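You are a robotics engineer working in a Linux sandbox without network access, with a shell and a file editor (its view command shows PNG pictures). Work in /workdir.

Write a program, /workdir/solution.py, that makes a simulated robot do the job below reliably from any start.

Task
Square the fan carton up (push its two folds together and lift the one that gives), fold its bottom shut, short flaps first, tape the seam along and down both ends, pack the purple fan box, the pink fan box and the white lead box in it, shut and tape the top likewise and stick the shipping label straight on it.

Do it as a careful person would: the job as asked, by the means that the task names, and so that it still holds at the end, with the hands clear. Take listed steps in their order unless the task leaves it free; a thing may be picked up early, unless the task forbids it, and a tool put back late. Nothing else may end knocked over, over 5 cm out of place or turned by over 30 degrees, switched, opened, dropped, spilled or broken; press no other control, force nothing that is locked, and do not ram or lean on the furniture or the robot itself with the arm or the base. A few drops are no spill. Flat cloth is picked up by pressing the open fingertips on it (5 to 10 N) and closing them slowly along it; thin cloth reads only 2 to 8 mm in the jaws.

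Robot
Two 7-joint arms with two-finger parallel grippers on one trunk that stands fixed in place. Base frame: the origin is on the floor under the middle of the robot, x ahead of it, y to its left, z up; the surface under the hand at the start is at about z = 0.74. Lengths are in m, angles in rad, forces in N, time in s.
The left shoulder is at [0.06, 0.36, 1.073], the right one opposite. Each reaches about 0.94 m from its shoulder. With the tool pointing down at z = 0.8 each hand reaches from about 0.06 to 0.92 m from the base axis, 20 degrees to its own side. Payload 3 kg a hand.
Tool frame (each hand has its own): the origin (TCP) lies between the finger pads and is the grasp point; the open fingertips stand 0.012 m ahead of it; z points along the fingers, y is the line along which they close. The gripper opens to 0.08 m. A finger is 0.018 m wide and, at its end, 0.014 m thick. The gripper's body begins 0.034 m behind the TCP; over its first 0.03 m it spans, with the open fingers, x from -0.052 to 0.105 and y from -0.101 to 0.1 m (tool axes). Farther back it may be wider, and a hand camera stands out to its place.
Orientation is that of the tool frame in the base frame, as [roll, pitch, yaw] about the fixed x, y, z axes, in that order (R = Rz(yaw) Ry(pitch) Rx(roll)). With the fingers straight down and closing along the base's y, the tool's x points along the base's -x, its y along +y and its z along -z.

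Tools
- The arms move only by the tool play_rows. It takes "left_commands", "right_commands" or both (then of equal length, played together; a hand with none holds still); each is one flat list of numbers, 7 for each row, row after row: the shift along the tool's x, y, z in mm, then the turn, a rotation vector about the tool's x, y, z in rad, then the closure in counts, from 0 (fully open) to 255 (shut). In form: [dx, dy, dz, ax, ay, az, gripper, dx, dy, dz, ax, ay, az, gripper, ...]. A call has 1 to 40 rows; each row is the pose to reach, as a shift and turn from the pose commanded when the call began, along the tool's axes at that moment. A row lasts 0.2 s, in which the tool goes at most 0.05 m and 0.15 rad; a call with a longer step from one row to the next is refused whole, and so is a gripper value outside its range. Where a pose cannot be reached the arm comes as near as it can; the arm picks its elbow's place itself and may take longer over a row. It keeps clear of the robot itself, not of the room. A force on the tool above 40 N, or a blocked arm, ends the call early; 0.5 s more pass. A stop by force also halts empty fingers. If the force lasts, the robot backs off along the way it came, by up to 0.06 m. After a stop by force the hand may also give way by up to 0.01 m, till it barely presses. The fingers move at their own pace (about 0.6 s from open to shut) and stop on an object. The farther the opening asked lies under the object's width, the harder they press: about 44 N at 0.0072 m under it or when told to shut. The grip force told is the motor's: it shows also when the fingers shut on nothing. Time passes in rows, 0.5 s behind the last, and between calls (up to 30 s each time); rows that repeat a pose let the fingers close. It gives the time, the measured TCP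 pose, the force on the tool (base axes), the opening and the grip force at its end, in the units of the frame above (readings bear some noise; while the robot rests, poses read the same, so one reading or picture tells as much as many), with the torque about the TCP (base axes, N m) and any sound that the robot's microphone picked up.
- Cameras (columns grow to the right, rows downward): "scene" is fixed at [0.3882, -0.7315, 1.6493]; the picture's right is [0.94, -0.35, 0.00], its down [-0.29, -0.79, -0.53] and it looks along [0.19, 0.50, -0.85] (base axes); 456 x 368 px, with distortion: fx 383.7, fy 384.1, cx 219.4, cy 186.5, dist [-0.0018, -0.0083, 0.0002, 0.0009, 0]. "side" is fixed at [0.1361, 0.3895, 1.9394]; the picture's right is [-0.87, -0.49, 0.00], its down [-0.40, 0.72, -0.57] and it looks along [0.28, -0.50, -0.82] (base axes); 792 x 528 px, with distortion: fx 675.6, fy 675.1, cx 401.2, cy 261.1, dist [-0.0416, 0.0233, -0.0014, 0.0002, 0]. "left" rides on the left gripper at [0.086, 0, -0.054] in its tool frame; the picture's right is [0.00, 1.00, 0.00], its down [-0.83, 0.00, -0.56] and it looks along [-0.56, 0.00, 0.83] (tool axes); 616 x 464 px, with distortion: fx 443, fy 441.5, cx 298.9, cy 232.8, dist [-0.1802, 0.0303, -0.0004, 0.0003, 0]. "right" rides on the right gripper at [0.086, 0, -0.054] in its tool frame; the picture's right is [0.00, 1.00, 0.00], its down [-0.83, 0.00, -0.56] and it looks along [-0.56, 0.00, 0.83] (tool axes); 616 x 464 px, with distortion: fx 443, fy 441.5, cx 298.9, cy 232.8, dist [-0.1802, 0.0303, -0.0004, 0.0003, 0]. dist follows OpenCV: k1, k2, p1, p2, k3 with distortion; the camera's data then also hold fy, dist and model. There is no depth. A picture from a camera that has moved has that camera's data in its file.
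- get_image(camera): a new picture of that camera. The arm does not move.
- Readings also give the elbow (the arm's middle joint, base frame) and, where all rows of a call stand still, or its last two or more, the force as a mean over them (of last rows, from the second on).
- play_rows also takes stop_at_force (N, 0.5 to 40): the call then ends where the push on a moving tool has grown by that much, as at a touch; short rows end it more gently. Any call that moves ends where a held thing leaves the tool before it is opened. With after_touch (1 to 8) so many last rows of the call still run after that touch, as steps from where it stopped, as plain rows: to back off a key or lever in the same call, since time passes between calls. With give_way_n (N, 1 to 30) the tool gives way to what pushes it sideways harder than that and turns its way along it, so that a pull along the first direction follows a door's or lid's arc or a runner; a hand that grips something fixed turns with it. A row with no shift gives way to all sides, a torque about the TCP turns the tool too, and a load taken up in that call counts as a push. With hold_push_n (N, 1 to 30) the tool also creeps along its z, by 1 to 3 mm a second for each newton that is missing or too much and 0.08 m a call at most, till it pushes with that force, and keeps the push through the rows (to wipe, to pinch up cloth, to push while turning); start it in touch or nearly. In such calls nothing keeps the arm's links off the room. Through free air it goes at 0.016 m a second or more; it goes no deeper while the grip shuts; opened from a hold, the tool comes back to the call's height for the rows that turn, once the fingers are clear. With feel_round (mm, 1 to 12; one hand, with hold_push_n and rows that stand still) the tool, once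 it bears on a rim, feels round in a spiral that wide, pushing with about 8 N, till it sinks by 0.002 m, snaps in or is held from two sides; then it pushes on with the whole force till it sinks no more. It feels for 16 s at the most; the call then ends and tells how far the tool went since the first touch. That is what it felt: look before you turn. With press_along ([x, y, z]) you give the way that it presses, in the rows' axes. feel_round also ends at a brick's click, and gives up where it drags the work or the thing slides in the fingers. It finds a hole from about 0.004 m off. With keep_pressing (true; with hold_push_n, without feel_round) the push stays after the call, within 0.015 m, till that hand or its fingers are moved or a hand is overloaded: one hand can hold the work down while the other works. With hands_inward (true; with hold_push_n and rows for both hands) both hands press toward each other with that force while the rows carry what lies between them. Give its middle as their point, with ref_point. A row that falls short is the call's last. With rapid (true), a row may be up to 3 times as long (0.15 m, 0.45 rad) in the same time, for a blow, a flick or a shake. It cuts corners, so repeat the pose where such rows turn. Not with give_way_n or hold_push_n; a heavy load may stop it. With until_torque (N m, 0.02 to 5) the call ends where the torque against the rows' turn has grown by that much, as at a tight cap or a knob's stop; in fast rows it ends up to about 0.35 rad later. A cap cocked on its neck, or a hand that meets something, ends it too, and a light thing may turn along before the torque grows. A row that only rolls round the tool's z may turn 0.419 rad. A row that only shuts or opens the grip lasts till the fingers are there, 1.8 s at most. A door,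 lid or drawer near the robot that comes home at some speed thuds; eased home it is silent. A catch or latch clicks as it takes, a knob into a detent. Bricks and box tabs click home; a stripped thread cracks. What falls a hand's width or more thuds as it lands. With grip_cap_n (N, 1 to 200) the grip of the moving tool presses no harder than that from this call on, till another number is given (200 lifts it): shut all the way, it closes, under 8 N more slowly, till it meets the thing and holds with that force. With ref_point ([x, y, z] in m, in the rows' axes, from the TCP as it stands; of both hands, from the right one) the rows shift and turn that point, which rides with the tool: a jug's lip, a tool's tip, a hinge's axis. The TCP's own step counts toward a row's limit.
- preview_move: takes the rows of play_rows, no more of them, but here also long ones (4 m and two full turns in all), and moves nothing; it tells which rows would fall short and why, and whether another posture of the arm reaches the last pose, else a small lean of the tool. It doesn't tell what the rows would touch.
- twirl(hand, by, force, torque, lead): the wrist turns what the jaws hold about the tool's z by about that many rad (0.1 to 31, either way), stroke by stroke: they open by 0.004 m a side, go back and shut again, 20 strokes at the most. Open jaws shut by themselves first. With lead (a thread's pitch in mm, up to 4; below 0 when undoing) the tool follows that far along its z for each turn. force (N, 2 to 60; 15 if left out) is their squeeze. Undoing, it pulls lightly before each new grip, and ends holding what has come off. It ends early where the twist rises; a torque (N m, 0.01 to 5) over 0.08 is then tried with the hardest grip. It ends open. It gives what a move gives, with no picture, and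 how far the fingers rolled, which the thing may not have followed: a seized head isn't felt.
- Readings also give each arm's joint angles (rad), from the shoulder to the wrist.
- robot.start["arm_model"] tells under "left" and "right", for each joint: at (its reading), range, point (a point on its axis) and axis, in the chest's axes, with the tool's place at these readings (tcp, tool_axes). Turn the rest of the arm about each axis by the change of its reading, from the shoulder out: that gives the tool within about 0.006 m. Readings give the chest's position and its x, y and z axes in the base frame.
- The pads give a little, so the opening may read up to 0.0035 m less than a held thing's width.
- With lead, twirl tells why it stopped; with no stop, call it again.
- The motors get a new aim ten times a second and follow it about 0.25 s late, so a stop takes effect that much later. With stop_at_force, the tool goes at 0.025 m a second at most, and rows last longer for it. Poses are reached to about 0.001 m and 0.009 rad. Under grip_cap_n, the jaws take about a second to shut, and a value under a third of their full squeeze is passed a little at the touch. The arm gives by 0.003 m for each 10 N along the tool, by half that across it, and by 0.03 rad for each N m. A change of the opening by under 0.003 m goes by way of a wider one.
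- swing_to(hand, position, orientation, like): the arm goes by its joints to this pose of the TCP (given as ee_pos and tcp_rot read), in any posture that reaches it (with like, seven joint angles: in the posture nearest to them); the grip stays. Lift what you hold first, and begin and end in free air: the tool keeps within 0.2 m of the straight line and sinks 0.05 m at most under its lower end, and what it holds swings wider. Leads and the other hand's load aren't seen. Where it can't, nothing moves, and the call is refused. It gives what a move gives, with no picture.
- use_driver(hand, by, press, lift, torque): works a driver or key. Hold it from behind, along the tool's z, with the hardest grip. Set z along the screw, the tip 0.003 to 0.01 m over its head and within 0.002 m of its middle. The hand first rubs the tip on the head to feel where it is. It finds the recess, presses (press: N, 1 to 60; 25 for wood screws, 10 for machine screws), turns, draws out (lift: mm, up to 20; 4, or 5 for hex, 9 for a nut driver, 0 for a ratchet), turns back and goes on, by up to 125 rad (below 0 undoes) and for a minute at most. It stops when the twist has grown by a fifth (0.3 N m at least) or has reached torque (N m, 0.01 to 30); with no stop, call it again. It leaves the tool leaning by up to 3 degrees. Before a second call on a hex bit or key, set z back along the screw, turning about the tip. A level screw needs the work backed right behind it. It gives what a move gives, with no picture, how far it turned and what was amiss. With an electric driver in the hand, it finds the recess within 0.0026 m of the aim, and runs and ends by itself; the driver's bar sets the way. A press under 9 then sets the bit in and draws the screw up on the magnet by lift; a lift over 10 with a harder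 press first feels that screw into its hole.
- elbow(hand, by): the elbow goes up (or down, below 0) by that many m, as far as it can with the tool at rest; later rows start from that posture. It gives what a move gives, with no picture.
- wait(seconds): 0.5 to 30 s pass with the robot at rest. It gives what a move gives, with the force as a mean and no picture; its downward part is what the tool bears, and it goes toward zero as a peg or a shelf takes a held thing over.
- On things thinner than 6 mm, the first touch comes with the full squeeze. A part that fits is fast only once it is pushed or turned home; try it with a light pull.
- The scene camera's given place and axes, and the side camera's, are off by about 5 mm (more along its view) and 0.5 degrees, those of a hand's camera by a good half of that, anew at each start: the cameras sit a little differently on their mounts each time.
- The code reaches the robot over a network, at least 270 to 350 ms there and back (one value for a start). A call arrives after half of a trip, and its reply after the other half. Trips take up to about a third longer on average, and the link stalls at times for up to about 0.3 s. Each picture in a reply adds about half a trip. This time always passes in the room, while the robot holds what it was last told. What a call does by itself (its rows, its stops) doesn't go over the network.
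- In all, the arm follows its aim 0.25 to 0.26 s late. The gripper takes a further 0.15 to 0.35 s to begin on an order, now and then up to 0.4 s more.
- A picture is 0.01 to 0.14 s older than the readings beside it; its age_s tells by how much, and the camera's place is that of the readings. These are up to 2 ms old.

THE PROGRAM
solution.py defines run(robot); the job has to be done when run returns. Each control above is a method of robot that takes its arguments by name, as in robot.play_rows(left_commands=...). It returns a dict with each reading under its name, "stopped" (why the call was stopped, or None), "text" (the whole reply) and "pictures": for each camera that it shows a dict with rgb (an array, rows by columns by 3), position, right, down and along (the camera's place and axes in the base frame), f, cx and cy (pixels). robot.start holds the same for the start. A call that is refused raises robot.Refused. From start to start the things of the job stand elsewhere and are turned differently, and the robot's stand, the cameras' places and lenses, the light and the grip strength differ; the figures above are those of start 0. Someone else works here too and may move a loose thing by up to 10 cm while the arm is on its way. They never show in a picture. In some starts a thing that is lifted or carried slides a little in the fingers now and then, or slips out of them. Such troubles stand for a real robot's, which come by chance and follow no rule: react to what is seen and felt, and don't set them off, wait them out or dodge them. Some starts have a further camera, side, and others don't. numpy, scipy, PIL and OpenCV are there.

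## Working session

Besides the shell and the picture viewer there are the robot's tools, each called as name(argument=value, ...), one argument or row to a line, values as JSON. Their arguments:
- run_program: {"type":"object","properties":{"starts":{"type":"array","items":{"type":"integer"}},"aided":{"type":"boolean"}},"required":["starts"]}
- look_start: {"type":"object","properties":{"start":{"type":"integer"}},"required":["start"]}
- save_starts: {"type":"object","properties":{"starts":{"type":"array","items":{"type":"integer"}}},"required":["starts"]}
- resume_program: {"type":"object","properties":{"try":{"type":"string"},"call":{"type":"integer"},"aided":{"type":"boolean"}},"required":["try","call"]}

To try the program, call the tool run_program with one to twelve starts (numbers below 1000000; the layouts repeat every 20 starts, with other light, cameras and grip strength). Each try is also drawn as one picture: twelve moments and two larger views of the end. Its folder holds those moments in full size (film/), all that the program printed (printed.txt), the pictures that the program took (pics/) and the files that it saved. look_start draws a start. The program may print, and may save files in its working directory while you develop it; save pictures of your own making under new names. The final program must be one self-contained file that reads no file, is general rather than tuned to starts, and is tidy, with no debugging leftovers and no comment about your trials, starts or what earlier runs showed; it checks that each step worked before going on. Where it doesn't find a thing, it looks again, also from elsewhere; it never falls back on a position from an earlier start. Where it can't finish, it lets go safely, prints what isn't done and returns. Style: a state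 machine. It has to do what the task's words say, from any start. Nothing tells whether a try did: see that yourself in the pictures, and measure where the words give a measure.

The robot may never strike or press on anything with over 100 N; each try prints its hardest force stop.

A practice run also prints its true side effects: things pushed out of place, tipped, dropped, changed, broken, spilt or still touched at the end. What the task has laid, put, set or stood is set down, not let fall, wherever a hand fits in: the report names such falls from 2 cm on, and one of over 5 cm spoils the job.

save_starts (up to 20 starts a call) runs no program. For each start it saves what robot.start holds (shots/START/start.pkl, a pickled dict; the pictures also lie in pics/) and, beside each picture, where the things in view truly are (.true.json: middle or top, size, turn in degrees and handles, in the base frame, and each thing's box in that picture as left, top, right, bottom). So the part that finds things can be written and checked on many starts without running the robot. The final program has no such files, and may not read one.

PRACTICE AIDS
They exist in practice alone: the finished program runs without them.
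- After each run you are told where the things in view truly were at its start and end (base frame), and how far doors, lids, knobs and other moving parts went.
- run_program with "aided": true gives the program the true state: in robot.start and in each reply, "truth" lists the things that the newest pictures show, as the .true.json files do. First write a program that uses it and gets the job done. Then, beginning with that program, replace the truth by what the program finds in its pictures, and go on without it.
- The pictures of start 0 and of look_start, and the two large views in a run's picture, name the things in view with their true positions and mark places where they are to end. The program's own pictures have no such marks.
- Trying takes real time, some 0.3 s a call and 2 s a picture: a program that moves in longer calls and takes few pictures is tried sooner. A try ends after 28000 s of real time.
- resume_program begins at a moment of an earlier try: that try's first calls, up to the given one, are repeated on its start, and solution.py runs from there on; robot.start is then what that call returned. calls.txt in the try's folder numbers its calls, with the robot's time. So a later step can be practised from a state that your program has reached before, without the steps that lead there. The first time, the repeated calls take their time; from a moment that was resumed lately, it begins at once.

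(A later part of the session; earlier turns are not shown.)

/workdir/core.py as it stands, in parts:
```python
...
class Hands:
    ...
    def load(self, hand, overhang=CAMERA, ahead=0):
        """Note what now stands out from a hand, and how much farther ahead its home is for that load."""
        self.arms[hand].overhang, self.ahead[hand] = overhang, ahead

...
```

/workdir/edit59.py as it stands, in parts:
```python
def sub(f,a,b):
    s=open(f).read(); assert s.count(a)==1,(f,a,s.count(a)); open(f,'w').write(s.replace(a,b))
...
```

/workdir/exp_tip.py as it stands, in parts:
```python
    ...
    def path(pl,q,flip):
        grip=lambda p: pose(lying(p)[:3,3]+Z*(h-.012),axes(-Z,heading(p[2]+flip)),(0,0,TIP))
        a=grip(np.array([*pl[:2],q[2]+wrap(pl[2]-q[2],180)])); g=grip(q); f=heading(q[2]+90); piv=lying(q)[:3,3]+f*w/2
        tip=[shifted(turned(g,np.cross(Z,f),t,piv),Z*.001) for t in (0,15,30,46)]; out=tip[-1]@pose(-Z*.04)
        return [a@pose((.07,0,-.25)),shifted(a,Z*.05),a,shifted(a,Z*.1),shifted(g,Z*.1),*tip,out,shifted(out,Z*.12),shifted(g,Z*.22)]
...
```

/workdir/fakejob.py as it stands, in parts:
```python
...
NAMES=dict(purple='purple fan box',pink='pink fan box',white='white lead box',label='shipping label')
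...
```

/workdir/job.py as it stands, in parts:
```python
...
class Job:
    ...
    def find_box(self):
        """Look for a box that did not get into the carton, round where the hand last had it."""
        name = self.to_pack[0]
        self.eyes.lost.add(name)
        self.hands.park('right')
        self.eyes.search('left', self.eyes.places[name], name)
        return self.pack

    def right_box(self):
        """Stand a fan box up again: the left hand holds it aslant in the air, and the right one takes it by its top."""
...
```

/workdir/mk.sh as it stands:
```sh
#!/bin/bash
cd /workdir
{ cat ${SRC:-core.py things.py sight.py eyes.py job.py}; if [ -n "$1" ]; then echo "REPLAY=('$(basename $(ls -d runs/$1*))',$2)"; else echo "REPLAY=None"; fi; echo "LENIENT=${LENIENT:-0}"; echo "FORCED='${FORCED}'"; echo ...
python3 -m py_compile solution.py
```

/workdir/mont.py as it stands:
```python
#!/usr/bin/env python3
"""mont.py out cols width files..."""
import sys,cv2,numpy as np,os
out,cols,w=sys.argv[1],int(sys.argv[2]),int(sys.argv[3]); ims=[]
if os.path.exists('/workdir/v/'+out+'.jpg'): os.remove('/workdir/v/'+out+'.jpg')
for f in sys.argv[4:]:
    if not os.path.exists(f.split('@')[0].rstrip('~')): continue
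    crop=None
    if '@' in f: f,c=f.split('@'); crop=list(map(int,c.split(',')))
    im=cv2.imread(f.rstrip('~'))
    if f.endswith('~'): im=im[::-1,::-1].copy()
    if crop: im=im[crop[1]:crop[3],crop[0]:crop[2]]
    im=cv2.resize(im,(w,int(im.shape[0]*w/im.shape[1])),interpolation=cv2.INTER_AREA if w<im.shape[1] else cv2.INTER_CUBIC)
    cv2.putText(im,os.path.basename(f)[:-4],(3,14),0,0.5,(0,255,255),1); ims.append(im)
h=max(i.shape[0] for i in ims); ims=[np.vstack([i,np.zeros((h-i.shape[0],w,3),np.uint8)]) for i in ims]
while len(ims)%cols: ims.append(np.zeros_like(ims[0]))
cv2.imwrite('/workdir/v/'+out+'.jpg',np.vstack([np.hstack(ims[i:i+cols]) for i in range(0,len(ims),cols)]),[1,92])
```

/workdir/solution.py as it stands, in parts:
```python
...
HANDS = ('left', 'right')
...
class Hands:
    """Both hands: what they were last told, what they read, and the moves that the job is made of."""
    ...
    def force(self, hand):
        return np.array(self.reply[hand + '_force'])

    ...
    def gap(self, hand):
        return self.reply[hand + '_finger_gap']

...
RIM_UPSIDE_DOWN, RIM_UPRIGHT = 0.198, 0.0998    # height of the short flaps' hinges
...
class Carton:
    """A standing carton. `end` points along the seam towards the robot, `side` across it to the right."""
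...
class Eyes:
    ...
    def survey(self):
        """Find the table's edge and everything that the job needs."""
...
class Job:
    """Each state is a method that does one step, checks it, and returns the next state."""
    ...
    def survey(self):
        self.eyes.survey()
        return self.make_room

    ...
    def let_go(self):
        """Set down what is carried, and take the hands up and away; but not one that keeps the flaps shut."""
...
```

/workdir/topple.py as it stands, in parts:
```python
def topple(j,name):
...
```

```bash
cd /workdir && cat fake.py | head -120; ls fakejob.py && cat fakejob.py; cat dev.py
```

```text
"""offline kinematic check:  python3 fake.py [layouts]"""
import pickle,sys,json,os,warnings; warnings.simplefilter('ignore')
for f in ('core.py','things.py','sight.py','eyes.py','job.py','layouts.py'): exec(open('/workdir/'+f).read())
np.set_printoptions(precision=2,suppress=True,linewidth=170)
def off_segment(point, start, end):
    """Distance of a point from each of many line segments."""
    run = end - start
    share = np.clip(((point - start) * run).sum(-1) / (run * run).sum(-1), 0, 1)
    return norm(start + share[..., None] * run - point, axis=-1)


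def boxpts(x,y,z,n=(2,5,3)): return np.array([[a,b,c] for a in np.linspace(*x,n[0]) for b in np.linspace(*y,n[1]) for c in np.linspace(*z,n[2])])/1000
HANDP=np.vstack([boxpts((-20,20),(-102,102),(-35,-100),(2,9,3)),boxpts((-52,-28),(-15,15),(-44,-85),(2,2,2)),np.array([[x,y,z] for x,z in((93,-48),(110,-70),(93,-84),(76,-62),(55,-80)) for y in(-13,13)])/1000])
GUNP=np.array([[-107+55*cos(a),60+55*sin(a),z] for a in range(0,360,30) for z in(-27,27)]+[[13*cos(a),13*sin(a),z] for a in range(0,360,90) for z in(-27,27)]+[[-297,33,0],[-240,33,0]])/1000
def spheres(arm,q,gap,gun):
    p,R,P,A=arm.chain(q[None]); p,R,P,A=p[0],R[0],P[0],A[0]
    f=np.array([[x,s*(gap/2+t),z] for x in(-.009,.009) for s in(-1,1) for t,z in((.014,.012),(.026,-.025))])
    H=np.vstack([HANDP,f]+([(inv(GUN_GRIP)@np.c_[GUNP,np.ones(len(GUNP))].T).T[:,:3]] if gun else []))@R.T+p
    d=A[4]*np.sign(A[4]@(P[3]-P[4]))
    m=np.sign(-P[0][1]); y=A[5]*m
    S=[(P[0]+A[1]*s,.072) for s in(-.07,.07)]+[(P[0]-Z*s,.065) for s in(.1,.2)]+[(P[0]+(P[2]-P[0])*s,.06) for s in(.5,.75,1)]+[(P[3]+A[3]*s,.058) for s in(-.055,.055)]
    S+=[(P[4]+d*s+y*o,r) for s,o,r in((.38,0,.06),(.3,0,.06),(.23,0,.06),(.19,.04,.045),(.14,.07,.035),(.07,.085,.035),(0,.08,.042))]+[(P[4],.053)]
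    S+=[(p-R[:,2]*s,r) for s,r in((.14,.046),(.2,.05),(.245,.045))]+[(p+R@[.045,.045,-.128],.03)]
    L=[x for x,_ in S]; r=[x for _,x in S]
    return np.vstack([L,H]),np.r_[r,np.zeros(len(H))],len(L)
NM='sh sh col col up up up el el f38 f30 f23 f19 f14 f7 f0 wr l7 l7 l7 knob h'.split()
def boxdist(P,c,yaw,size):
    d=np.abs((P-c)@axes(Z,heading(yaw)))-np.array(size)/2
    return norm(np.maximum(d,0),axis=1)+np.minimum(d.max(1),0)
class Fake:
    class Refused(Exception): pass
    def __init__(s,n):
        s.start=pickle.load(open('/workdir/shots/%d/start.pkl'%n,'rb')); s.T=T=layout(n); s.arms={h:Arm(s.start,h) for h in HANDS}
        s.q={h:np.array(s.start[h+'_joint angles']) for h in HANDS}; s.gap={h:.08 for h in HANDS}; s.cmd={h:s.fk(h) for h in HANDS}
        s.obs={k:(np.array(t['centre']),t['yaw'],t['size']) for k,t in T.items() if isinstance(t,dict) and 'size' in t and 'centre' in t and k not in('fan carton','leaflet','shipping label') and t['size'][2]<0.2}
        e=T['edge']; s.obs['table']=(np.array([e+.4,0,.715]),0,(.8,2,.05)); s.obs['wall']=(np.array([.5,T['red tape gun']['centre'][1]-.20-.5,1]),0,(3,1,3))
        s.obs['leaflet']=None
        s.gun=False; s.reset(); s.time=0; s.job=None; s.skip=set()
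    def reset(s): s.w={}
    def note(s,k,v,what):
        if v<s.w.get(k,(9,))[0]:
            f=sys._getframe(1)
            while f and not isinstance(f.f_locals.get('self'),(Job,Eyes)): f=f.f_back
            s.w[k]=(v,what+('@%s%d'%(f.f_code.co_name[:3],f.f_lineno) if f else ''))
    def fk(s,h): p,R,_,_=s.arms[h].chain(s.q[h][None]); return pose(p[0],R[0])
    def check(s,hands,tag=''):
        S={h:spheres(s.arms[h],s.q[h],s.gap[h],s.gun and h=='right') for h in HANDS}
        for h in hands:
            a=s.arms[h]; m=np.minimum(s.q[h]-a.low,a.high-s.q[h]); s.note(h[0]+'J',m.min(),'j%d'%(m.argmin()+1)+tag)
            P,r,nl=S[h]; P,r,nl=P[4:],r[4:],nl-4
            for k,o in s.obs.items():
                if k in s.skip or (k=='red tape gun' and s.gun): continue
                d=(off_segment(P*[1,0,1],np.array([s.T['leaf'],0,.74]),np.array([s.T['leaf']+.097,0,1.005])) if o is None else boxdist(P,*o))-r
                if k=='red tape gun':
                    Q=(P-o[0])@axes(Z,heading(o[1]))-[.035,.009,0]
                    d=np.minimum(np.maximum(norm(Q[:,:2],axis=1)-.055,Q[:,2]-.027),np.minimum(boxdist(Q,np.array([-.125,-.027,0]),0,(.131,.022,.03)),boxdist(Q,np.array([.06,-.052,0]),0,(.12,.044,.056))))-r
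                if k=='table': d=d[:nl+len(HANDP)]
                i=d.argmin(); s.note(h[0]+'C',d[i],k.split()[0]+(':link%d'%i if i<nl else ':h%d'%(i-nl))+tag)
            c=getattr(s.job,'carton',None)
            if c is not None:
                top=c.rim+(FLAP if getattr(s,'open',True) else .01); n=len(P) if tag or getattr(s,'transit',0) else nl-4
                d=boxdist(P[:n],c.middle+Z*top/2,c.direction,(.247,.207,top))-r[:n]; s.note(h[0]+'C',d.min(),'carton:%d'%d.argmin()+tag)
        if s.gun:
            a=s.arms['right']; _,_,P,A=a.chain(s.q['right'][None]); tip=(s.fk('right')@[.115,0,0,1])[:3]
            s.note('rC',min(off_segment(tip,a.shoulder,a.shoulder-Z*.33),off_segment(tip,a.shoulder,P[0,2]),off_segment(tip,a.shoulder-.085*A[0,1],a.shoulder+.085*A[0,1]))-.085,'handle'+tag)
            B=a.balls(P,A)[0][8:13]; s.note('rC',(norm(B[:,:3]-tip,axis=1)-B[:,3]).min()-.015,'handle/fore'+tag)
        nl=S['left'][2]
        for h,o in (HANDS,HANDS[::-1]):
            P,r,_=S[h]; d=norm(P[:,None]-S[o][0][:nl],axis=2)-r[:,None]-S[o][1][:nl]; i,j=np.unravel_index(d.argmin(),d.shape); s.note('AA',d.min(),'%s:%s/%s'%(h[0],NM[min(i,21)],NM[j])+tag)
            T=s.fk(o); Q=(P-T[:3,3])@T[:3,:3]
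            for nm,c,z in (('body',(0,0,-.0675),(.04,.204,.065)),('back',(-.04,0,-.065),(.024,.03,.041)),('cam',(.093,0,-.066),(.034,.026,.036)),('fing',(0,0,-.012),(.018,s.gap[o]+.04,.047))):
                d=boxdist(Q,np.array(c),0,z)-r; s.note('HH',d.min(),'%s%d/%s'%(h[0],d.argmin(),nm)+tag)
    def reply(s,stopped=None,text=''):
        r={'stopped':stopped,'text':text,'t':s.time}
        for h in HANDS:
            T=s.cmd[h]; r.update({h+'_ee_pos':T[:3,3],h+'_tcp_rot':Rotation.from_matrix(T[:3,:3]).as_euler('xyz'),h+'_force':[0,0,0],h+'_moment':[0,0,0],h+'_finger_gap':s.gap[h],h+'_joint angles':s.q[h]})
        return r
    def play_rows(s,stop_at_force=None,**kw):
        rows={h:np.reshape(kw[h+'_commands'],(-1,7)) for h in HANDS if h+'_commands' in kw}; base=dict(s.cmd); n=len(next(iter(rows.values())))
        if stop_at_force: n=(n+1)//2
        for k in range(n):
            for h,R in rows.items():
                s.cmd[h]=base[h]@pose(R[k,:3]/1000,Rotation.from_rotvec(R[k,3:6]).as_matrix()); s.gap[h]=.08*(1-R[k,6]/255)
                q,e,_,_=s.arms[h].solve(s.q[h][None],s.cmd[h],4); s.q[h]=q[0]; s.note(h[0]+'E',-e[0],str(s.cmd[h][:3,3]))
            if k%2==0 or k==n-1: s.check(rows)
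        s.time+=n*.2+.9
        if os.environ.get('Q') in rows: print('        q',s.q[os.environ['Q']],s.cmd[os.environ['Q']][:3,3])
        return s.reply(*(('touch','as much as was asked') if stop_at_force else ()))
    def wait(s,seconds): s.time+=seconds; return s.reply()
    def swing_to(s,hand,position,orientation,like):
        q0=s.q[hand]; s.cmd[hand]=pose(position,Rotation.from_euler('xyz',orientation).as_matrix())
        for t in np.linspace(0,1,9): s.q[hand]=q0+(np.array(like)-q0)*t; s.check([hand],'~')
        if os.environ.get('V'): print('      swing',hand,np.array(like))
        s.time+=4; return s.reply()
    def report(s):
        o=[]
        for k,lim in(('lE',-.002),('rE',-.002),('lJ',.08),('rJ',.08),('lC',.008),('rC',.008),('AA',.022),('HH',.01),('CC',.01)):
            if k in s.w and s.w[k][0]<lim: o.append('%s %.3f %s'%(k,*s.w[k]))
        s.reset(); return '; '.join(o)
def layout(n):
    T=things(n); x=json.load(open('/workdir/extra.json')).get(str(n),{}) if os.path.exists('/workdir/extra.json') else {}
    for k,v in x.items(): T.setdefault(k,v)
    if 'fan carton' not in T: T['fan carton']=dict(centre=[.55,-.25,.742],yaw=-90)
    c=np.array(T['fan carton']['centre']); u=heading(T['fan carton']['yaw'])
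    if 'red tape gun' not in T: T['red tape gun']=dict(centre=list(c+u*.43+Z*.027),yaw=0,size=[.31,.128,.058])
    if 'label feeder' not in T: L=T['shipping label']; T['label feeder']=dict(centre=list(np.array(L['centre'])+.026*heading(L['yaw']+90)-Z*.038),yaw=L['yaw'],size=[.12,.118,.075])
    if 'edge' not in T: T['edge']=T['red scrap tray']['centre'][0]-.29 if 'red scrap tray' in T else T['leaflet']['centre'][0]-.527 if 'leaflet' in T else T['label feeder']['centre'][0]-.34
    T['leaf']=T['leaflet']['centre'][0]-.097 if 'leaflet' in T else T['edge']+.42
    return T
exec(open('/workdir/fakejob.py').read())
fakejob.py
def require(*a): pass
NAMES=dict(purple='purple fan box',pink='pink fan box',white='white lead box',label='shipping label')
def truth_place(T,name):
    if name=='gun': g=T['red tape gun']; return np.array([*(np.array(g['centre'])+.035*heading(g['yaw'])+.009*heading(g['yaw']+90))[:2],g['yaw']])
    if name=='flat': c=T['fan carton']; return np.array([*(np.array(c['centre'])+.1*heading(c['yaw']))[:2],c['yaw']])
    t=T[NAMES[name]]; return np.array([*t['centre'][:2],180+wrap(t['yaw']+90-180,180)])
Eyes.shoot=lambda s,*h:[None]
def _spot(s,name,*a):
    if sys._getframe(1).f_code.co_name=='check_standing': return False
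    if name not in s.places: s.places[name]=truth_place(s.robot.T,name)
    s.tipped[name]=name in os.environ.get('TIP','')
    return True
Eyes.spot=_spot; Eyes.unmoved=lambda *a:True
Eyes.handle_widths=lambda s:np.ones(3); Eyes.inside=lambda *a:True; Eyes.label_on=lambda *a:0; Job.rips=lambda s:9
class _P: tape_on=lambda s,p,q:np.ones(len(p),bool)
def _shoot(s,*h): s.latest=[_P()]; return s.latest
Eyes.shoot=_shoot
Shape.find=lambda s,p,g,*a:(np.array(g)*([1,1,1,1]+[0]*(len(g)-4)),1)
seam_of=lambda p,c:c
_prep=Hands.prepare
def prep(s,*a,**k):
    r=s.robot; r.transit=1
    if 'clear_of' in k: r.open=False
    try: _prep(s,*a,**k)
    finally: r.transit=0
    if os.environ.get('V'): print('   ',sys._getframe(1).f_code.co_name,list(k),r.report())
Hands.prepare=prep
Hands.bear=lambda s,*a,**k:0.0
def _feel(s,along,up,lean): s.hands.move(right=s.gun_pose(along,up,lean)); return np.sign(along)*(OUTER_LENGTH+ROLLER)
Job.feel_wall=_feel
_take,_put=Job.take_gun,Job.put_gun
def take(s): r=s.hands.robot; r.skip={'red tape gun'}; _take(s); r.gun=True; r.skip=set()
def put(s,place):
    r=s.hands.robot; r.skip={'red tape gun'}; _put(s,place); r.gun=False; r.skip=set(); r.obs['red tape gun']=(np.array([*place[:2],.769])-.035*heading(place[2])-.009*heading(place[2]+90),*r.obs['red tape gun'][1:])
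Job.take_gun,Job.put_gun=take,put
if os.environ.get('P'):
    _plan=Hands.plan
    def plan(s,*a,**k):
        r=_plan(s,*a,**k); f=sys._getframe(1)
        while not isinstance(f.f_locals.get('self'),Job): f=f.f_back
        print('      plan',f.f_code.co_name,f.f_lineno,{h:(v[1],round(v[2],2)) for h,v in r.items()}); return r
    Hands.plan=plan
def swept(f):
    def g(s,goal,*a):
        if s.carton.rim==goal.rim:
            o=s.footprints(); d=min(s.carton.towards(goal,t).room(o) for t in np.linspace(0,1,15)); s.hands.robot.note('CC',d,'sweep')
        return f(s,goal,*a)
    return g
Job.carry_carton=swept(Job.carry_carton); Job.carry_clamped=swept(Job.carry_clamped)
def one(n):
    global table_edge
    r=Fake(n); j=r.job=Job(r); table_edge=lambda p:r.T['edge']-.006; out='%2d'%n; st=j.survey; info=''; r.open=True
    if os.environ.get('TOP'):
        j.survey(); r.reset(); j.to_pack=[]; j.to_do=j.to_do[-2:]; [r.obs.pop(NAMES[b]) for b in BOXES]; j.carton=j.station(RIM_UPRIGHT); j.find_carton(j.carton); st=j.square; r.reset()
    if os.environ.get('LAB'):
        j.survey(); j.to_pack=[]; j.to_do=j.to_do[-1:]; [r.obs.pop(NAMES[b]) for b in BOXES]; c=j.station(RIM_UPRIGHT)
        j.carton=Carton(*(c.place+eval(os.environ['LAB'])),RIM_UPRIGHT); r.open=False; j.find_carton(j.carton,SHUT); st=getattr(j,os.environ.get('ST','face_feeder')); r.reset(); info=' %.3f,%.3f,%d'%tuple(j.carton.place[:3])
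    if os.environ.get('FLIP'):
        j.survey(); j.carton=j.station(RIM_UPRIGHT); j.hands.park('left'); r.reset(); r.open=False; r.skip={'red tape gun'}; o=out
        for dx,dy,da in((0,0,0),(-.04,-.06,-15)):
            j.eyes.places['handle']=j.eyes.gun_home+(dx-.13,dy,da)
            try: j.topple_gun(); j.flip_gun()
            except Trouble as e: o+=' TROUBLE %s'%e
            o+=' | '+r.report()
        return o
    while st:
        ph=st.__name__; r.skip=set()
        if ph=='pack': ph=j.to_pack[0]; r.obs.pop(NAMES[ph]); r.open=True
        if ph=='label': r.skip={'label feeder'}
        if ph=='stand_up': r.job=None
        try: st=st()
        except Trouble as e: out+='\n     %s TROUBLE %s'%(ph,e); break
        r.job=j
        p='%.2f,%.2f,%d'%tuple(j.carton.place[:3]) if j.carton else ''
        if ph=='start_tape': info+=' L%d'%j.end_lean; continue_=0
        if p not in info[-32:]: info+=' %s:%s'%(ph[:3],p)
        w=r.report()
        if w: out+='\n     %s: %s'%(ph,w)
        if ph==os.environ.get('END') or (os.environ.get('TOP') and ph=='stand_up' and 0): break
    return out[:2]+info+' t=%.0f'%r.time+out[2:]
if __name__=='__main__':
    from multiprocessing import Pool
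    if len(sys.argv)==2: print(one(int(sys.argv[1]))); sys.exit()
    with Pool(2) as p:
        for o in p.imap(one,[int(a) for a in sys.argv[1:]] or range(20)): print(o)

_run=run
def run(robot):
    import pickle, builtins, sys, linecache, traceback
    np.set_printoptions(precision=4, suppress=True, linewidth=160)
    class Proxy:
        def __init__(s):
            s.Refused=robot.Refused; s.old=[]; s.f=open('log.pkl','wb'); s.n=0; s.truth={}
            if REPLAY:
                with open('/workdir/runs/%s/log.pkl'%REPLAY[0],'rb') as f:
                    for i in range(REPLAY[1]+1): s.old.append(pickle.load(f))
                s.start=pickle.loads(s.old[0][2])
            else:
                s.start=robot.start
                if 'arm_model' not in s.start: s.start=dict(s.start,arm_model=pickle.load(open('/workdir/shots/6/start.pkl','rb'))['arm_model'])
            s.keep('start',{},s.start)
        def keep(s,name,kw,r):
            f=sys._getframe(2); where=[]
            while f:
                if type(f.f_locals.get('self')).__name__ not in('Hands','Arm') and f.f_code.co_name not in('run','<module>','attempt','att','wrapped','g') and f.f_globals is globals(): where.append((f.f_code.co_name,f.f_lineno))
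                f=f.f_back
            if isinstance(r,dict):
                for t in r.get('truth',[]): s.truth[t['name']]=t
            pickle.dump((name,dict(kw,where=where),pickle.dumps(r)),s.f); s.f.flush()
        def __getattr__(s,name):
            def call(**kw):
                s.n+=1
                if s.n<len(s.old):
                    nm,k,r=s.old[s.n]; r=pickle.loads(r)
                    if nm!=name: raise SystemExit('replay diverged at %d: %s was %s'%(s.n,name,nm))
                    for a in kw:
                        if a.endswith('commands') and (a not in k or len(k[a])!=len(kw[a]) or np.abs(np.array(k[a])-kw[a]).max()>0.05): _print('replay differs at',s.n)
                else:
                    try: r=getattr(robot,name)(**kw)
                    except robot.Refused as e: r=str(e)
                s.keep(name,kw,r)
                if isinstance(r,str): raise robot.Refused(r)
                return r
            return call
    _print=builtins.print
    px=Proxy()
    def quiet(*a,**k):
        if px.n>=len(px.old): _print('#%d'%px.n,*a,**k)
    globals()['print']=quiet
    _find=Shape.find; notes=open('finds.pkl','wb')
    def find(s,pictures,guess,*a,**k):
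        r=_find(s,pictures,guess,*a,**k); f=sys._getframe(1)
        pickle.dump((px.n,f.f_code.co_name,f.f_locals.get('name','carton'),np.array(guess),r,dict(px.truth)),notes); notes.flush()
        return r
    Shape.find=find
    if LENIENT:
        def lenient(ok,why):
            if not ok: print('WARN',why)
        globals()['require']=lenient
    def watch(name,forced):
        f=getattr(Eyes,name)
        def g(*a):
            r=f(*a); print('  ',name,r)
            return forced if name in FORCED else r
        setattr(Eyes,name,g)
    watch('gun_attitude',0); watch('taped',True); watch('inside',True); watch('label_on',0)
    _hp=handle_pivot
    def hp(*a): r=_hp(*a); print('   pivot %.1f'%r); return r
    globals()['handle_pivot']=hp
    _att=attempt
    def att(action):
        def wrapped():
            try: return action()
            except Exception as e:
                if not isinstance(e,(Trouble,robot.Refused)): print(traceback.format_exc()[-600:])
                raise
        wrapped.__name__=action.__name__
        return _att(wrapped)
    globals()['attempt']=att
    def quiet(*a,**k):
        if len(a)==1 and hasattr(Job,str(a[0])): open('states.txt','a').write('%d %s\n'%(px.n,a[0]))
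        else: _print('#%d'%px.n,*a,**k)
    globals()['print']=quiet
    if EXPERIMENT: return experiment(px)
    try: _run(px)
    except (Trouble,robot.Refused) as e:
        print('ABORT',e)
        try: px.get_image(camera='side')
        except robot.Refused: pass
```

```bash
cd /workdir && export OMP_NUM_THREADS=1 OPENBLAS_NUM_THREADS=1 && python3 - <<'E'
from edit59 import sub
sub('fakejob.py',"s.tipped[name]=name in os.environ.get('TIP','')","s.tipped[name]=name in os.environ.get('TIP','') and name not in s.lost")
sub('fakejob.py',"r.obs.pop(NAMES[ph]); r.open=True","r.obs.pop(NAMES[ph],None); r.open=True")
sub('fakejob.py',"Hands.bear=lambda","Hands.holds=lambda *a:True\nHands.bear=lambda")
E
time TIP=purple,pink END=white timeout 550 python3 fake.py 0 2 3 4 5 8 9 13 2>&1 | grep -E "^ ?[0-9]|right_box|find_box|TROUBLE|Error|line"
```

```text
 0 sta:0.52,-0.35,221 squ:0.54,-0.25,196 L-54 tur:0.48,-0.32,180 t=856
     right_box: lC 0.001 white:h72@tak734; HH -0.002 r99/cam@tak734
     right_box: HH -0.003 r99/cam@tak734
 2 sta:0.53,-0.24,221 squ:0.54,-0.17,200 L-60 tur:0.53,-0.23,180 t=874
     right_box: lC 0.007 white:h72@tak734; HH -0.004 l89/fing@tak734
     right_box: HH -0.015 r96/body@tak734
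 3 sta:0.46,-0.36,221 squ:0.51,-0.31,202 L-66 tur:0.46,-0.36,180 t=890
     right_box: HH -0.001 r77/body@tak734
     right_box: HH -0.016 r77/body@tak734
 4 sta:0.43,-0.24,221 squ:0.48,-0.13,214 L-54 tur:0.46,-0.16,180 t=892
     right_box: HH -0.004 r99/cam@tak734
     right_box: HH -0.020 r96/body@tak734
 5 sta:0.43,-0.25,221 squ:0.48,-0.18,219 L-66 tur:0.46,-0.22,180 t=898
     right_box: lC 0.001 white:h72@tak734; HH -0.005 l89/fing@tak734
 8 sta:0.43,-0.18,221 squ:0.48,-0.11,214 L-54 tur:0.46,-0.18,180 t=919
     right_box: lC 0.004 white:h72@tak734; HH -0.004 l89/fing@tak734
     right_box: HH -0.011 r77/body@tak735
 9 sta:0.52,-0.31,221 squ:0.54,-0.21,198 L-60 tur:0.47,-0.27,180 t=857
     right_box: HH -0.010 r77/body@tak735
13 sta:0.48,-0.32,221 squ:0.53,-0.24,198 L-54 tur:0.46,-0.27,180 t=857
     right_box: HH -0.002 l51/back@rig834
     right_box: HH -0.014 r77/body@tak735
real	1m29.516s
user	2m40.510s
sys	0m0.139s
```

```bash
cd /workdir && export OMP_NUM_THREADS=1 OPENBLAS_NUM_THREADS=1 && python3 - <<'E'
from edit59 import sub
sub('fake.py',"        if stop_at_force: n=(n+1)//2","        if stop_at_force==8: stop_at_force=None\n        if stop_at_force: n=(n+1)//2")
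E
time TIP=purple,pink END=white timeout 550 python3 fake.py 0 1 2 3 4 5 6 7 8 9 13 17 2>&1 | grep -E "^ ?[0-9]|right_box|find_box|TROUBLE|Error|line"
```

```text
 0 sta:0.52,-0.35,221 squ:0.54,-0.25,196 L-54 tur:0.48,-0.32,180 t=870
     right_box: lC -0.001 pink:h75@tak734
 1 sta:0.38,-0.17,221 squ:0.43,-0.06,234 L-66 tur:0.41,-0.12,180 t=940
     right_box: lC 0.005 pink:h24@tak734; rC 0.007 wall:h29@rig824
     find_box: rC 0.007 wall:h29@fin802
     right_box: rC 0.007 wall:h29@rig824
     find_box: rC 0.007 wall:h29@fin802
 2 sta:0.53,-0.24,221 squ:0.54,-0.17,200 L-60 tur:0.53,-0.23,180 t=888
     right_box: lC 0.005 pink:h24@tak734
 3 sta:0.46,-0.36,221 squ:0.51,-0.31,202 L-66 tur:0.46,-0.36,180 t=904
 4 sta:0.43,-0.24,221 squ:0.48,-0.13,214 L-54 tur:0.46,-0.16,180 t=906
 5 sta:0.43,-0.25,221 squ:0.48,-0.18,219 L-66 tur:0.46,-0.22,180 t=912
     right_box: lC 0.004 white:h72@rig829
 6 sta:0.52,-0.16,221 squ:0.54,-0.14,202 L-66 tur:0.48,-0.15,180 t=860
     right_box: lC 0.005 pink:h24@tak734
     right_box: rE -0.046 [0.54 0.28 1.07]@rig840; rJ 0.000 j4@rig840
 7 sta:0.43,-0.15,221 squ:0.48,-0.10,214 L-54 tur:0.46,-0.12,180 t=911
     right_box: lC 0.004 white:h72@rig829
 8 sta:0.43,-0.18,221 squ:0.48,-0.11,214 L-54 tur:0.46,-0.18,180 t=933
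     right_box: lC 0.006 white:h72@rig829
 9 sta:0.52,-0.31,221 squ:0.54,-0.21,198 L-60 tur:0.47,-0.27,180 t=873
     right_box: lC -0.004 white:h74@tak734
13 sta:0.48,-0.32,221 squ:0.53,-0.24,198 L-54 tur:0.46,-0.27,180 t=871
     right_box: lC 0.005 pink:h24@tak734
17 sta:0.63,-0.25,221 squ:0.64,-0.14,188 L-66 tur:0.63,-0.15,180 whi:0.63,-0.21,180 t=905
     right_box: lC -0.002 white:h72@tak734; HH 0.000 l93/body@rig836
     right_box: HH 0.000 l93/body@rig836
real	2m4.729s
user	4m2.884s
sys	0m0.139s
```

```bash
cd /workdir && cat topple.py > exp_tipa.py && cat >> exp_tipa.py <<'E'
def experiment(robot):
    j=Job(robot); hands,eyes=j.hands,j.eyes; eyes.survey()
    name='pink' if eyes.places['pink'][0]>0.5 else 'purple'
    topple(j,name)
    j.carton=Carton(.5,-.25,180,90,RIM_UPRIGHT)
    _grip=Hands.grip
    def grip(s,**k):
        _grip(s,**k); print('grip',k,[round(s.gap(h),4) for h in HANDS],s.force('left'),s.force('right'))
        if k.get('right')==0: robot.get_image(camera='scene'); robot.get_image(camera='right')
    Hands.grip=grip
    j.find_box(); print('found',eyes.places[name],eyes.tipped[name])
    try: j.right_box()
    except Trouble as e: print('TROUBLE',e); robot.get_image(camera='scene'); j.let_go()
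    j.find_box(); print('found',eyes.places[name],eyes.tipped[name])
E
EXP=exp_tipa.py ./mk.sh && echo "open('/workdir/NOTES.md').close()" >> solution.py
```

```text
(no output)
```

run_program(
  starts=[462,463,464,466],
  aided=true,
)

```text
start 462: the program ran to its end; ended at 109 s after 54 calls; force stops 0; side effects: none; picture: runs/064_start462/film.png
truly, at the start (base frame, m): fan carton middle [0.561, -0.196, 0.742], turned -98.0 degrees; purple fan box middle [0.531, 0.086, 0.778], turned -91.0 degrees; fan carton inside top [0.517, -0.19, 0.843], turned -98.0 degrees; pink fan box middle [0.546, 0.26, 0.778], turned 10.0 degrees; white lead box middle [0.593, 0.004, 0.76], turned -83.0 degrees; shipping label middle [0.721, 0.049, 0.815], turned -94.0 degrees; fan carton left wall middle [0.564, -0.176, 0.749], turned to 2.0 degrees (shut 90.0, open 0.0); fan carton left bottom flap middle [0.467, -0.162, 0.749], turned to 0.0 degrees (shut 90.0, open 0.0); fan carton front bottom flap middle [0.461, -0.182, 0.742], turned to 0.0 degrees (shut 90.0, open 0.0); fan carton back wall middle [0.533, -0.394, 0.753], turned to 178.0 degrees (shut 90.0, open 0.0); fan carton back bottom flap middle [0.432, -0.38, 0.753], turned to 0.0 degrees (shut 90.0, open 0.0); fan carton left top flap middle [0.66, -0.19, 0.749], turned to 0.0 degrees (shut 90.0, open 0.0); fan carton front top flap middle [0.661, -0.21, 0.742], turned to 0.0 degrees (shut 90.0, open 0.0); fan carton right wall middle [0.53, -0.414, 0.745], turned to 2.0 degrees (shut 90.0, open 0.0); fan carton right bottom flap middle [0.433, -0.4, 0.745], turned to -0.0 degrees (shut 90.0, open 0.0); fan carton back top flap middle [0.633, -0.408, 0.753], turned to 0.0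 degrees (shut 90.0, open 0.0)
truly, at the end (base frame, m): fan carton middle [0.561, -0.196, 0.742], turned -98.0 degrees; purple fan box middle [0.531, 0.086, 0.778], turned -91.0 degrees; fan carton inside top [0.517, -0.19, 0.843], turned -98.0 degrees; pink fan box middle [0.548, 0.268, 0.767], turned 90.0 degrees; white lead box middle [0.593, 0.004, 0.76], turned -83.0 degrees; shipping label middle [0.721, 0.049, 0.815], turned -94.0 degrees
truly, parts that move: fan carton left wall turns from 90 (shut) to 0 (open) degrees: 2 at the start, 2 to 2 on the way, 2 at the end; fan carton left bottom flap turns from 90 (shut) to 0 (open) degrees: 0 at the start, 0 to 0 on the way, 0 at the end; fan carton front bottom flap turns from 90 (shut) to 0 (open) degrees: 0 at the start, 0 to 0 on the way, 0 at the end; fan carton back wall turns from 90 (shut) to 0 (open) degrees: 178 at the start, 178 to 178 on the way, 178 at the end; fan carton back bottom flap turns from 90 (shut) to 0 (open) degrees: 0 at the start, 0 to 0 on the way, 0 at the end; fan carton left top flap turns from 90 (shut) to 0 (open) degrees: 0 at the start, 0 to 0 on the way, 0 at the end; fan carton front top flap turns from 90 (shut) to 0 (open) degrees: 0 at the start, 0 to 0 on the way, 0 at the end; fan carton right wall turns from 90 (shut) to 0 (open) degrees: 2 at the start, 2 to 2 on the way, 2 at the end
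#12 topple pink left [0.55  0.201 0.   ] 0.014
#33 found [ 0.55    0.201  99.9128] False
#42 TROUBLE the purple box does not lie on its side
#44 grip {'left': 0.08, 'right': 0.08} [0.0799, 0.08] [-0.6 -1.  -0.8] [ 0.1 -0.2  0.2]
#54 found [ 0.55    0.201  99.9128] False

start 463: the program ran to its end; ended at 194 s after 89 calls; force stops 0; side effects: none; picture: runs/064_start463/film.png
truly, at the start (base frame, m): fan carton middle [0.481, -0.304, 0.742], turned -78.0 degrees; purple fan box middle [0.434, -0.041, 0.778], turned -99.0 degrees; fan carton inside top [0.438, -0.314, 0.843], turned -78.0 degrees; pink fan box middle [0.426, 0.122, 0.778], turned -111.0 degrees; white lead box middle [0.53, -0.129, 0.76], turned 94.0 degrees; shipping label middle [0.602, -0.013, 0.815], turned -91.0 degrees; fan carton left bottom flap middle [0.382, -0.306, 0.749], turned to 0.0 degrees (shut 90.0, open 0.0); fan carton front bottom flap middle [0.382, -0.326, 0.742], turned to 0.0 degrees (shut 90.0, open 0.0); fan carton left wall middle [0.477, -0.285, 0.749], turned to 2.0 degrees (shut 90.0, open 0.0); fan carton back bottom flap middle [0.425, -0.521, 0.753], turned to 0.0 degrees (shut 90.0, open 0.0); fan carton back wall middle [0.524, -0.5, 0.753], turned to 178.0 degrees (shut 90.0, open 0.0); fan carton left top flap middle [0.572, -0.264, 0.749], turned to 0.0 degrees (shut 90.0, open 0.0); fan carton front top flap middle [0.58, -0.283, 0.742], turned to 0.0 degrees (shut 90.0, open 0.0); label feeder middle [0.628, -0.014, 0.777], turned -91.0 degrees; fan carton back top flap middle [0.623, -0.478, 0.753], turned to 0.0 degrees (shut 90.0, open 0.0); new impeller middle [0.473, 0.315, 0.752], turned -90.0 degrees
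truly, at the end (base frame, m): fan carton middle [0.481, -0.304, 0.742], turned -78.0 degrees; purple fan box middle [0.354, -0.043, 0.778], turned 0.0 degrees; fan carton inside top [0.438, -0.314, 0.843], turned -78.0 degrees; pink fan box middle [0.426, 0.122, 0.778], turned -111.0 degrees; white lead box middle [0.53, -0.129, 0.76], turned 94.0 degrees; shipping label middle [0.602, -0.013, 0.815], turned -91.0 degrees; fan carton back bottom flap middle [0.425, -0.521, 0.753], turned to 0.0 degrees (shut 90.0, open 0.0)
truly, parts that move: fan carton left bottom flap turns from 90 (shut) to 0 (open) degrees: 0 at the start, 0 to 0 on the way, 0 at the end; fan carton front bottom flap turns from 90 (shut) to 0 (open) degrees: 0 at the start, 0 to 0 on the way, 0 at the end; fan carton left wall turns from 90 (shut) to 0 (open) degrees: 2 at the start, 2 to 2 on the way, 2 at the end; fan carton back bottom flap turns from 90 (shut) to 0 (open) degrees: 0 at the start, 0 to 0 on the way, 0 at the end; fan carton back wall turns from 90 (shut) to 0 (open) degrees: 178 at the start, 178 to 178 on the way, 178 at the end; fan carton left top flap turns from 90 (shut) to 0 (open) degrees: 0 at the start, 0 to 0 on the way, 0 at the end; fan carton front top flap turns from 90 (shut) to 0 (open) degrees: 0 at the start, 0 to 0 on the way, 0 at the end; fan carton back top flap turns from 90 (shut) to 0 (open) degrees: 0 at the start, 0 to 0 on the way, 0 at the end
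#12 topple purple left [ 0.42   -0.0437 90.    ] 0.012
#44 found [ 0.3549 -0.041  89.9848] True
#56 grip {'left': 0, 'squeeze': 20} [0.0747, 0.074] [0.5 0.2 0.3] [-0.2 -0.2  0.7]
#62 grip {'right': 0, 'squeeze': 20} [0.0748, 0.0536] [-0.1 -0.4 -0.7] [-0.3  1.5  0.5]
#65 grip {'left': 0.08} [0.0803, 0.0531] [0.3 0.5 0. ] [-0.2 -0.3  0. ]
#79 grip {'right': 0.074} [0.0803, 0.074] [0.2 0.7 0.7] [0.  0.1 0.3]
#89 found [ 0.3573 -0.0425 89.8848] False

start 464: the program ran to its end; ended at 184 s after 78 calls; force stops 0; side effects: none; picture: runs/064_start464/film.png
truly, at the start (base frame, m): fan carton middle [0.448, -0.12, 0.742], turned -90.0 degrees; purple fan box middle [0.404, 0.074, 0.778], turned -90.0 degrees; fan carton inside top [0.403, -0.12, 0.843], turned -90.0 degrees; pink fan box middle [0.361, 0.295, 0.778], turned -160.0 degrees; white lead box middle [0.529, 0.243, 0.76], turned -3.0 degrees; shipping label middle [0.568, 0.11, 0.815], turned -90.0 degrees; leaflet middle [0.787, -0.24, 0.873], turned -90.0 degrees; red scrap tray middle [0.548, 0.425, 0.755], turned -90.0 degrees; new impeller middle [0.423, 0.465, 0.752], turned -90.0 degrees; label feeder middle [0.594, 0.11, 0.777], turned -90.0 degrees; fan carton left top flap middle [0.545, -0.1, 0.749], turned to 0.0 degrees (shut 90.0, open 0.0); fan carton front top flap middle [0.549, -0.12, 0.742], turned to 0.0 degrees (shut 90.0, open 0.0); fan carton back top flap middle [0.549, -0.32, 0.753], turned to 0.0 degrees (shut 90.0, open 0.0); fan carton right top flap middle [0.545, -0.34, 0.745], turned to -0.0 degrees (shut 90.0, open 0.0); fan carton left wall middle [0.448, -0.1, 0.749], turned to 2.0 degrees (shut 90.0, open 0.0); fan carton back wall middle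 [0.448, -0.32, 0.753], turned to 178.0 degrees (shut 90.0, open 0.0)
truly, at the end (base frame, m): fan carton middle [0.448, -0.12, 0.742], turned -90.0 degrees; purple fan box middle [0.336, 0.105, 0.778], turned 180.0 degrees; fan carton inside top [0.403, -0.12, 0.843], turned -90.0 degrees; pink fan box middle [0.361, 0.295, 0.778], turned -160.0 degrees; white lead box middle [0.529, 0.243, 0.76], turned -3.0 degrees; shipping label middle [0.568, 0.11, 0.815], turned -90.0 degrees; red tape gun middle [0.457, -0.561, 0.769], turned 10.0 degrees
truly, parts that move: fan carton left top flap turns from 90 (shut) to 0 (open) degrees: 0 at the start, 0 to 0 on the way, 0 at the end; fan carton front top flap turns from 90 (shut) to 0 (open) degrees: 0 at the start, 0 to 0 on the way, 0 at the end; fan carton back top flap turns from 90 (shut) to 0 (open) degrees: 0 at the start, 0 to 0 on the way, 0 at the end; fan carton right top flap turns from 90 (shut) to 0 (open) degrees: -0 at the start, -0 to -0 on the way, -0 at the end; fan carton left wall turns from 90 (shut) to 0 (open) degrees: 2 at the start, 2 to 2 on the way, 2 at the end; fan carton back wall turns from 90 (shut) to 0 (open) degrees: 178 at the start, 178 to 178 on the way, 178 at the end; fan carton right wall turns from 90 (shut) to 0 (open) degrees: 2 at the start, 2 to 2 on the way, 2 at the end; fan carton right bottom flap turns from 90 (shut) to 0 (open) degrees: -0 at the start, -0 to -0 on the way, -0 at the end
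#12 topple purple left [ 0.402   0.1039 90.    ] 0.011
#33 found [ 0.3383  0.1018 89.4475] True
#45 grip {'left': 0, 'squeeze': 20} [0.0744, 0.0738] [-1.1  0.6  0.7] [-0.1 -0.3  0.2]
#51 grip {'right': 0, 'squeeze': 20} [0.0748, 0.0533] [ 0.3 -0.8 -2.7] [-0.3 -0.1 -0.1]
#54 grip {'left': 0.08} [0.0802, 0.0528] [ 0.3  0.5 -0.1] [-0.9  0.2 -0.5]
#68 grip {'right': 0.074} [0.0802, 0.0741] [-0.5  0.4  0.4] [0.6 1.  0.7]
#78 found [ 0.3377  0.1055 89.6608] False

start 466: the program ran to its end; ended at 125 s after 65 calls; force stops 0; side effects: none; picture: runs/064_start466/film.png
truly, at the start (base frame, m): fan carton middle [0.466, -0.114, 0.742], turned -80.0 degrees; purple fan box middle [0.504, 0.169, 0.778], turned -97.0 degrees; fan carton inside top [0.422, -0.122, 0.843], turned -80.0 degrees; pink fan box middle [0.569, 0.272, 0.778], turned 77.0 degrees; white lead box middle [0.448, 0.082, 0.76], turned -79.0 degrees; shipping label middle [0.679, 0.138, 0.815], turned -103.0 degrees; fan carton back top flap middle [0.601, -0.292, 0.753], turned to 0.0 degrees (shut 90.0, open 0.0); fan carton back wall middle [0.502, -0.31, 0.753], turned to 178.0 degrees (shut 90.0, open 0.0); fan carton back bottom flap middle [0.402, -0.328, 0.753], turned to 0.0 degrees (shut 90.0, open 0.0); fan carton front top flap middle [0.566, -0.096, 0.742], turned to 0.0 degrees (shut 90.0, open 0.0); fan carton left top flap middle [0.558, -0.077, 0.749], turned to 0.0 degrees (shut 90.0, open 0.0); fan carton left wall middle [0.462, -0.094, 0.749], turned to 2.0 degrees (shut 90.0, open 0.0); new impeller middle [0.523, 0.465, 0.752], turned -90.0 degrees; red scrap tray middle [0.648, 0.425, 0.755], turned -90.0 degrees; label feeder middle [0.704,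 0.132, 0.777], turned -103.0 degrees; leaflet middle [0.853, -0.303, 0.873], turned -93.0 degrees
truly, at the end (base frame, m): fan carton middle [0.466, -0.114, 0.742], turned -80.0 degrees; purple fan box middle [0.513, 0.219, 0.778], turned -97.0 degrees; fan carton inside top [0.422, -0.122, 0.843], turned -80.0 degrees; pink fan box middle [0.548, 0.308, 0.767], turned -90.0 degrees; white lead box middle [0.448, 0.082, 0.76], turned -79.0 degrees; shipping label middle [0.679, 0.138, 0.815], turned -103.0 degrees
truly, parts that move: fan carton back top flap turns from 90 (shut) to 0 (open) degrees: 0 at the start, 0 to 0 on the way, 0 at the end; fan carton back wall turns from 90 (shut) to 0 (open) degrees: 178 at the start, 178 to 178 on the way, 178 at the end; fan carton back bottom flap turns from 90 (shut) to 0 (open) degrees: 0 at the start, 0 to 0 on the way, 0 at the end; fan carton front top flap turns from 90 (shut) to 0 (open) degrees: 0 at the start, 0 to 0 on the way, 0 at the end; fan carton left top flap turns from 90 (shut) to 0 (open) degrees: 0 at the start, 0 to 0 on the way, 0 at the end; fan carton left wall turns from 90 (shut) to 0 (open) degrees: 2 at the start, 2 to 2 on the way, 2 at the end; fan carton right bottom flap turns from 90 (shut) to 0 (open) degrees: -0 at the start, -0 to -0 on the way, -0 at the end; fan carton right wall turns from 90 (shut) to 0 (open) degrees: 2 at the start, 2 to 2 on the way, 2 at the end
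#12 topple pink left [0.548  0.2404 0.    ] -0.011
#33 found [  0.548    0.2404 166.7682] False
#53 TROUBLE the purple box does not lie on its side
#55 grip {'left': 0.08, 'right': 0.08} [0.08, 0.0799] [-0.1 -0.7 -0.1] [-0.4 -0.5 -0.2]
#65 found [  0.548    0.2404 166.7682] False
```

```bash
cd /workdir && ls runs/064_start463/pics | tail -12; ls runs/064_start464/pics | tail -8; python3 mont.py ho 2 560 $(ls runs/064_start463/pics/*scene.png | tail -1) $(ls runs/064_start463/pics/*right.png | tail -1) $(ls runs/064_start464/pics/*scene.png | tail -1) $(ls runs/064_start464/pics/*right.png | tail -1)
```

```text
058_left.json
058_left.png
067_left.json
067_left.png
070_left.json
070_left.png
083_scene.json
083_scene.png
084_right.json
084_right.png
114_left.json
114_left.png
056_left.json
056_left.png
069_scene.json
069_scene.png
070_right.json
070_right.png
101_left.json
101_left.png
```

View /workdir/v/ho.jpg

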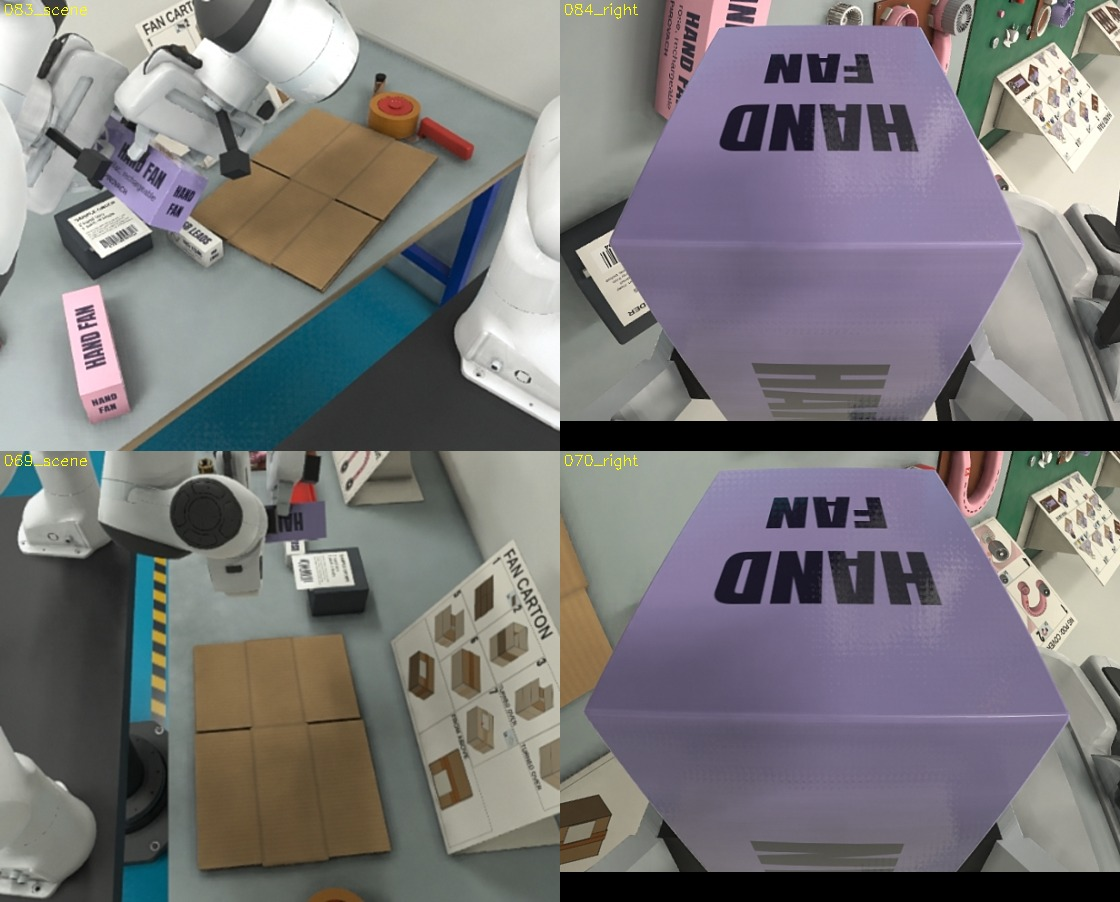

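```bash
cd /workdir && cat > t_piv.py <<'E'
import glob,pickle,re,os
rows=[]
for d in sorted(glob.glob('runs/0[4-6]*')):
    if not os.path.exists(d+'/log.pkl'): continue
    pv=re.findall(r'pivot (\S+)',open(d+'/printed.txt').read())
    if not pv: continue
    g=[]
    with open(d+'/log.pkl','rb') as f:
        while True:
            try: n,kw,r=pickle.load(f)
            except Exception: break
            if any(w[0]=='take_gun' for w in kw['where']) and n=='play_rows' and kw['where'][0][0]=='take_gun':
                r=pickle.loads(r)
                if isinstance(r,dict) and r['right_grasp_force']>5: g.append(r['right_grasp_force'])
    if g: rows.append((round(sum(g)/len(g)),d[5:],' '.join(pv)))
for r in sorted(rows): print(*r,end=' | ')
E
timeout 500 python3 t_piv.py; grep -n "def handle_pivot" -A10 sight.py
```

```text
22 058_start301 1.4 1.0 | 22 058_start318 -0.6 -0.8 | 22 063_start464 6.1 -5841.2 -76.1 8.8 | 23 049_start64 -0.4 | 25 058_start215 -0.6 0.0 | 25 063_start463 -0.4 | 28 049_start32 -0.9 | 28 049_start45 -0.9 | 28 049_start77 -1.1 | 29 063_start442 -0.4 -0.6 | 33 049_start20 -1.0 | 33 049_start34 -0.7 | 34 063_start445 -1.2 | 36 049_start33 0.0 | 36 058_start309 -1.2 -0.7 | 38 051_start114 -0.8 | 39 063_start449 -0.2 | 41 049_start27 -0.7 | 41 049_start61 -0.7 | 41 063_start448 -1.0 | 42 047_start57 0.0 | 42 049_start38 -1.3 | 43 049_start28 -1.2 | 43 058_start304 0.0 1.8 | 297:def handle_pivot(widths_before, widths_now):
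298-    """By how much the gun's handle has tipped up towards the camera, which makes it look wider."""
299-    return np.degrees(0.66 * (1 - np.percentile(widths_before / np.maximum(widths_now, 1), 70)))
```

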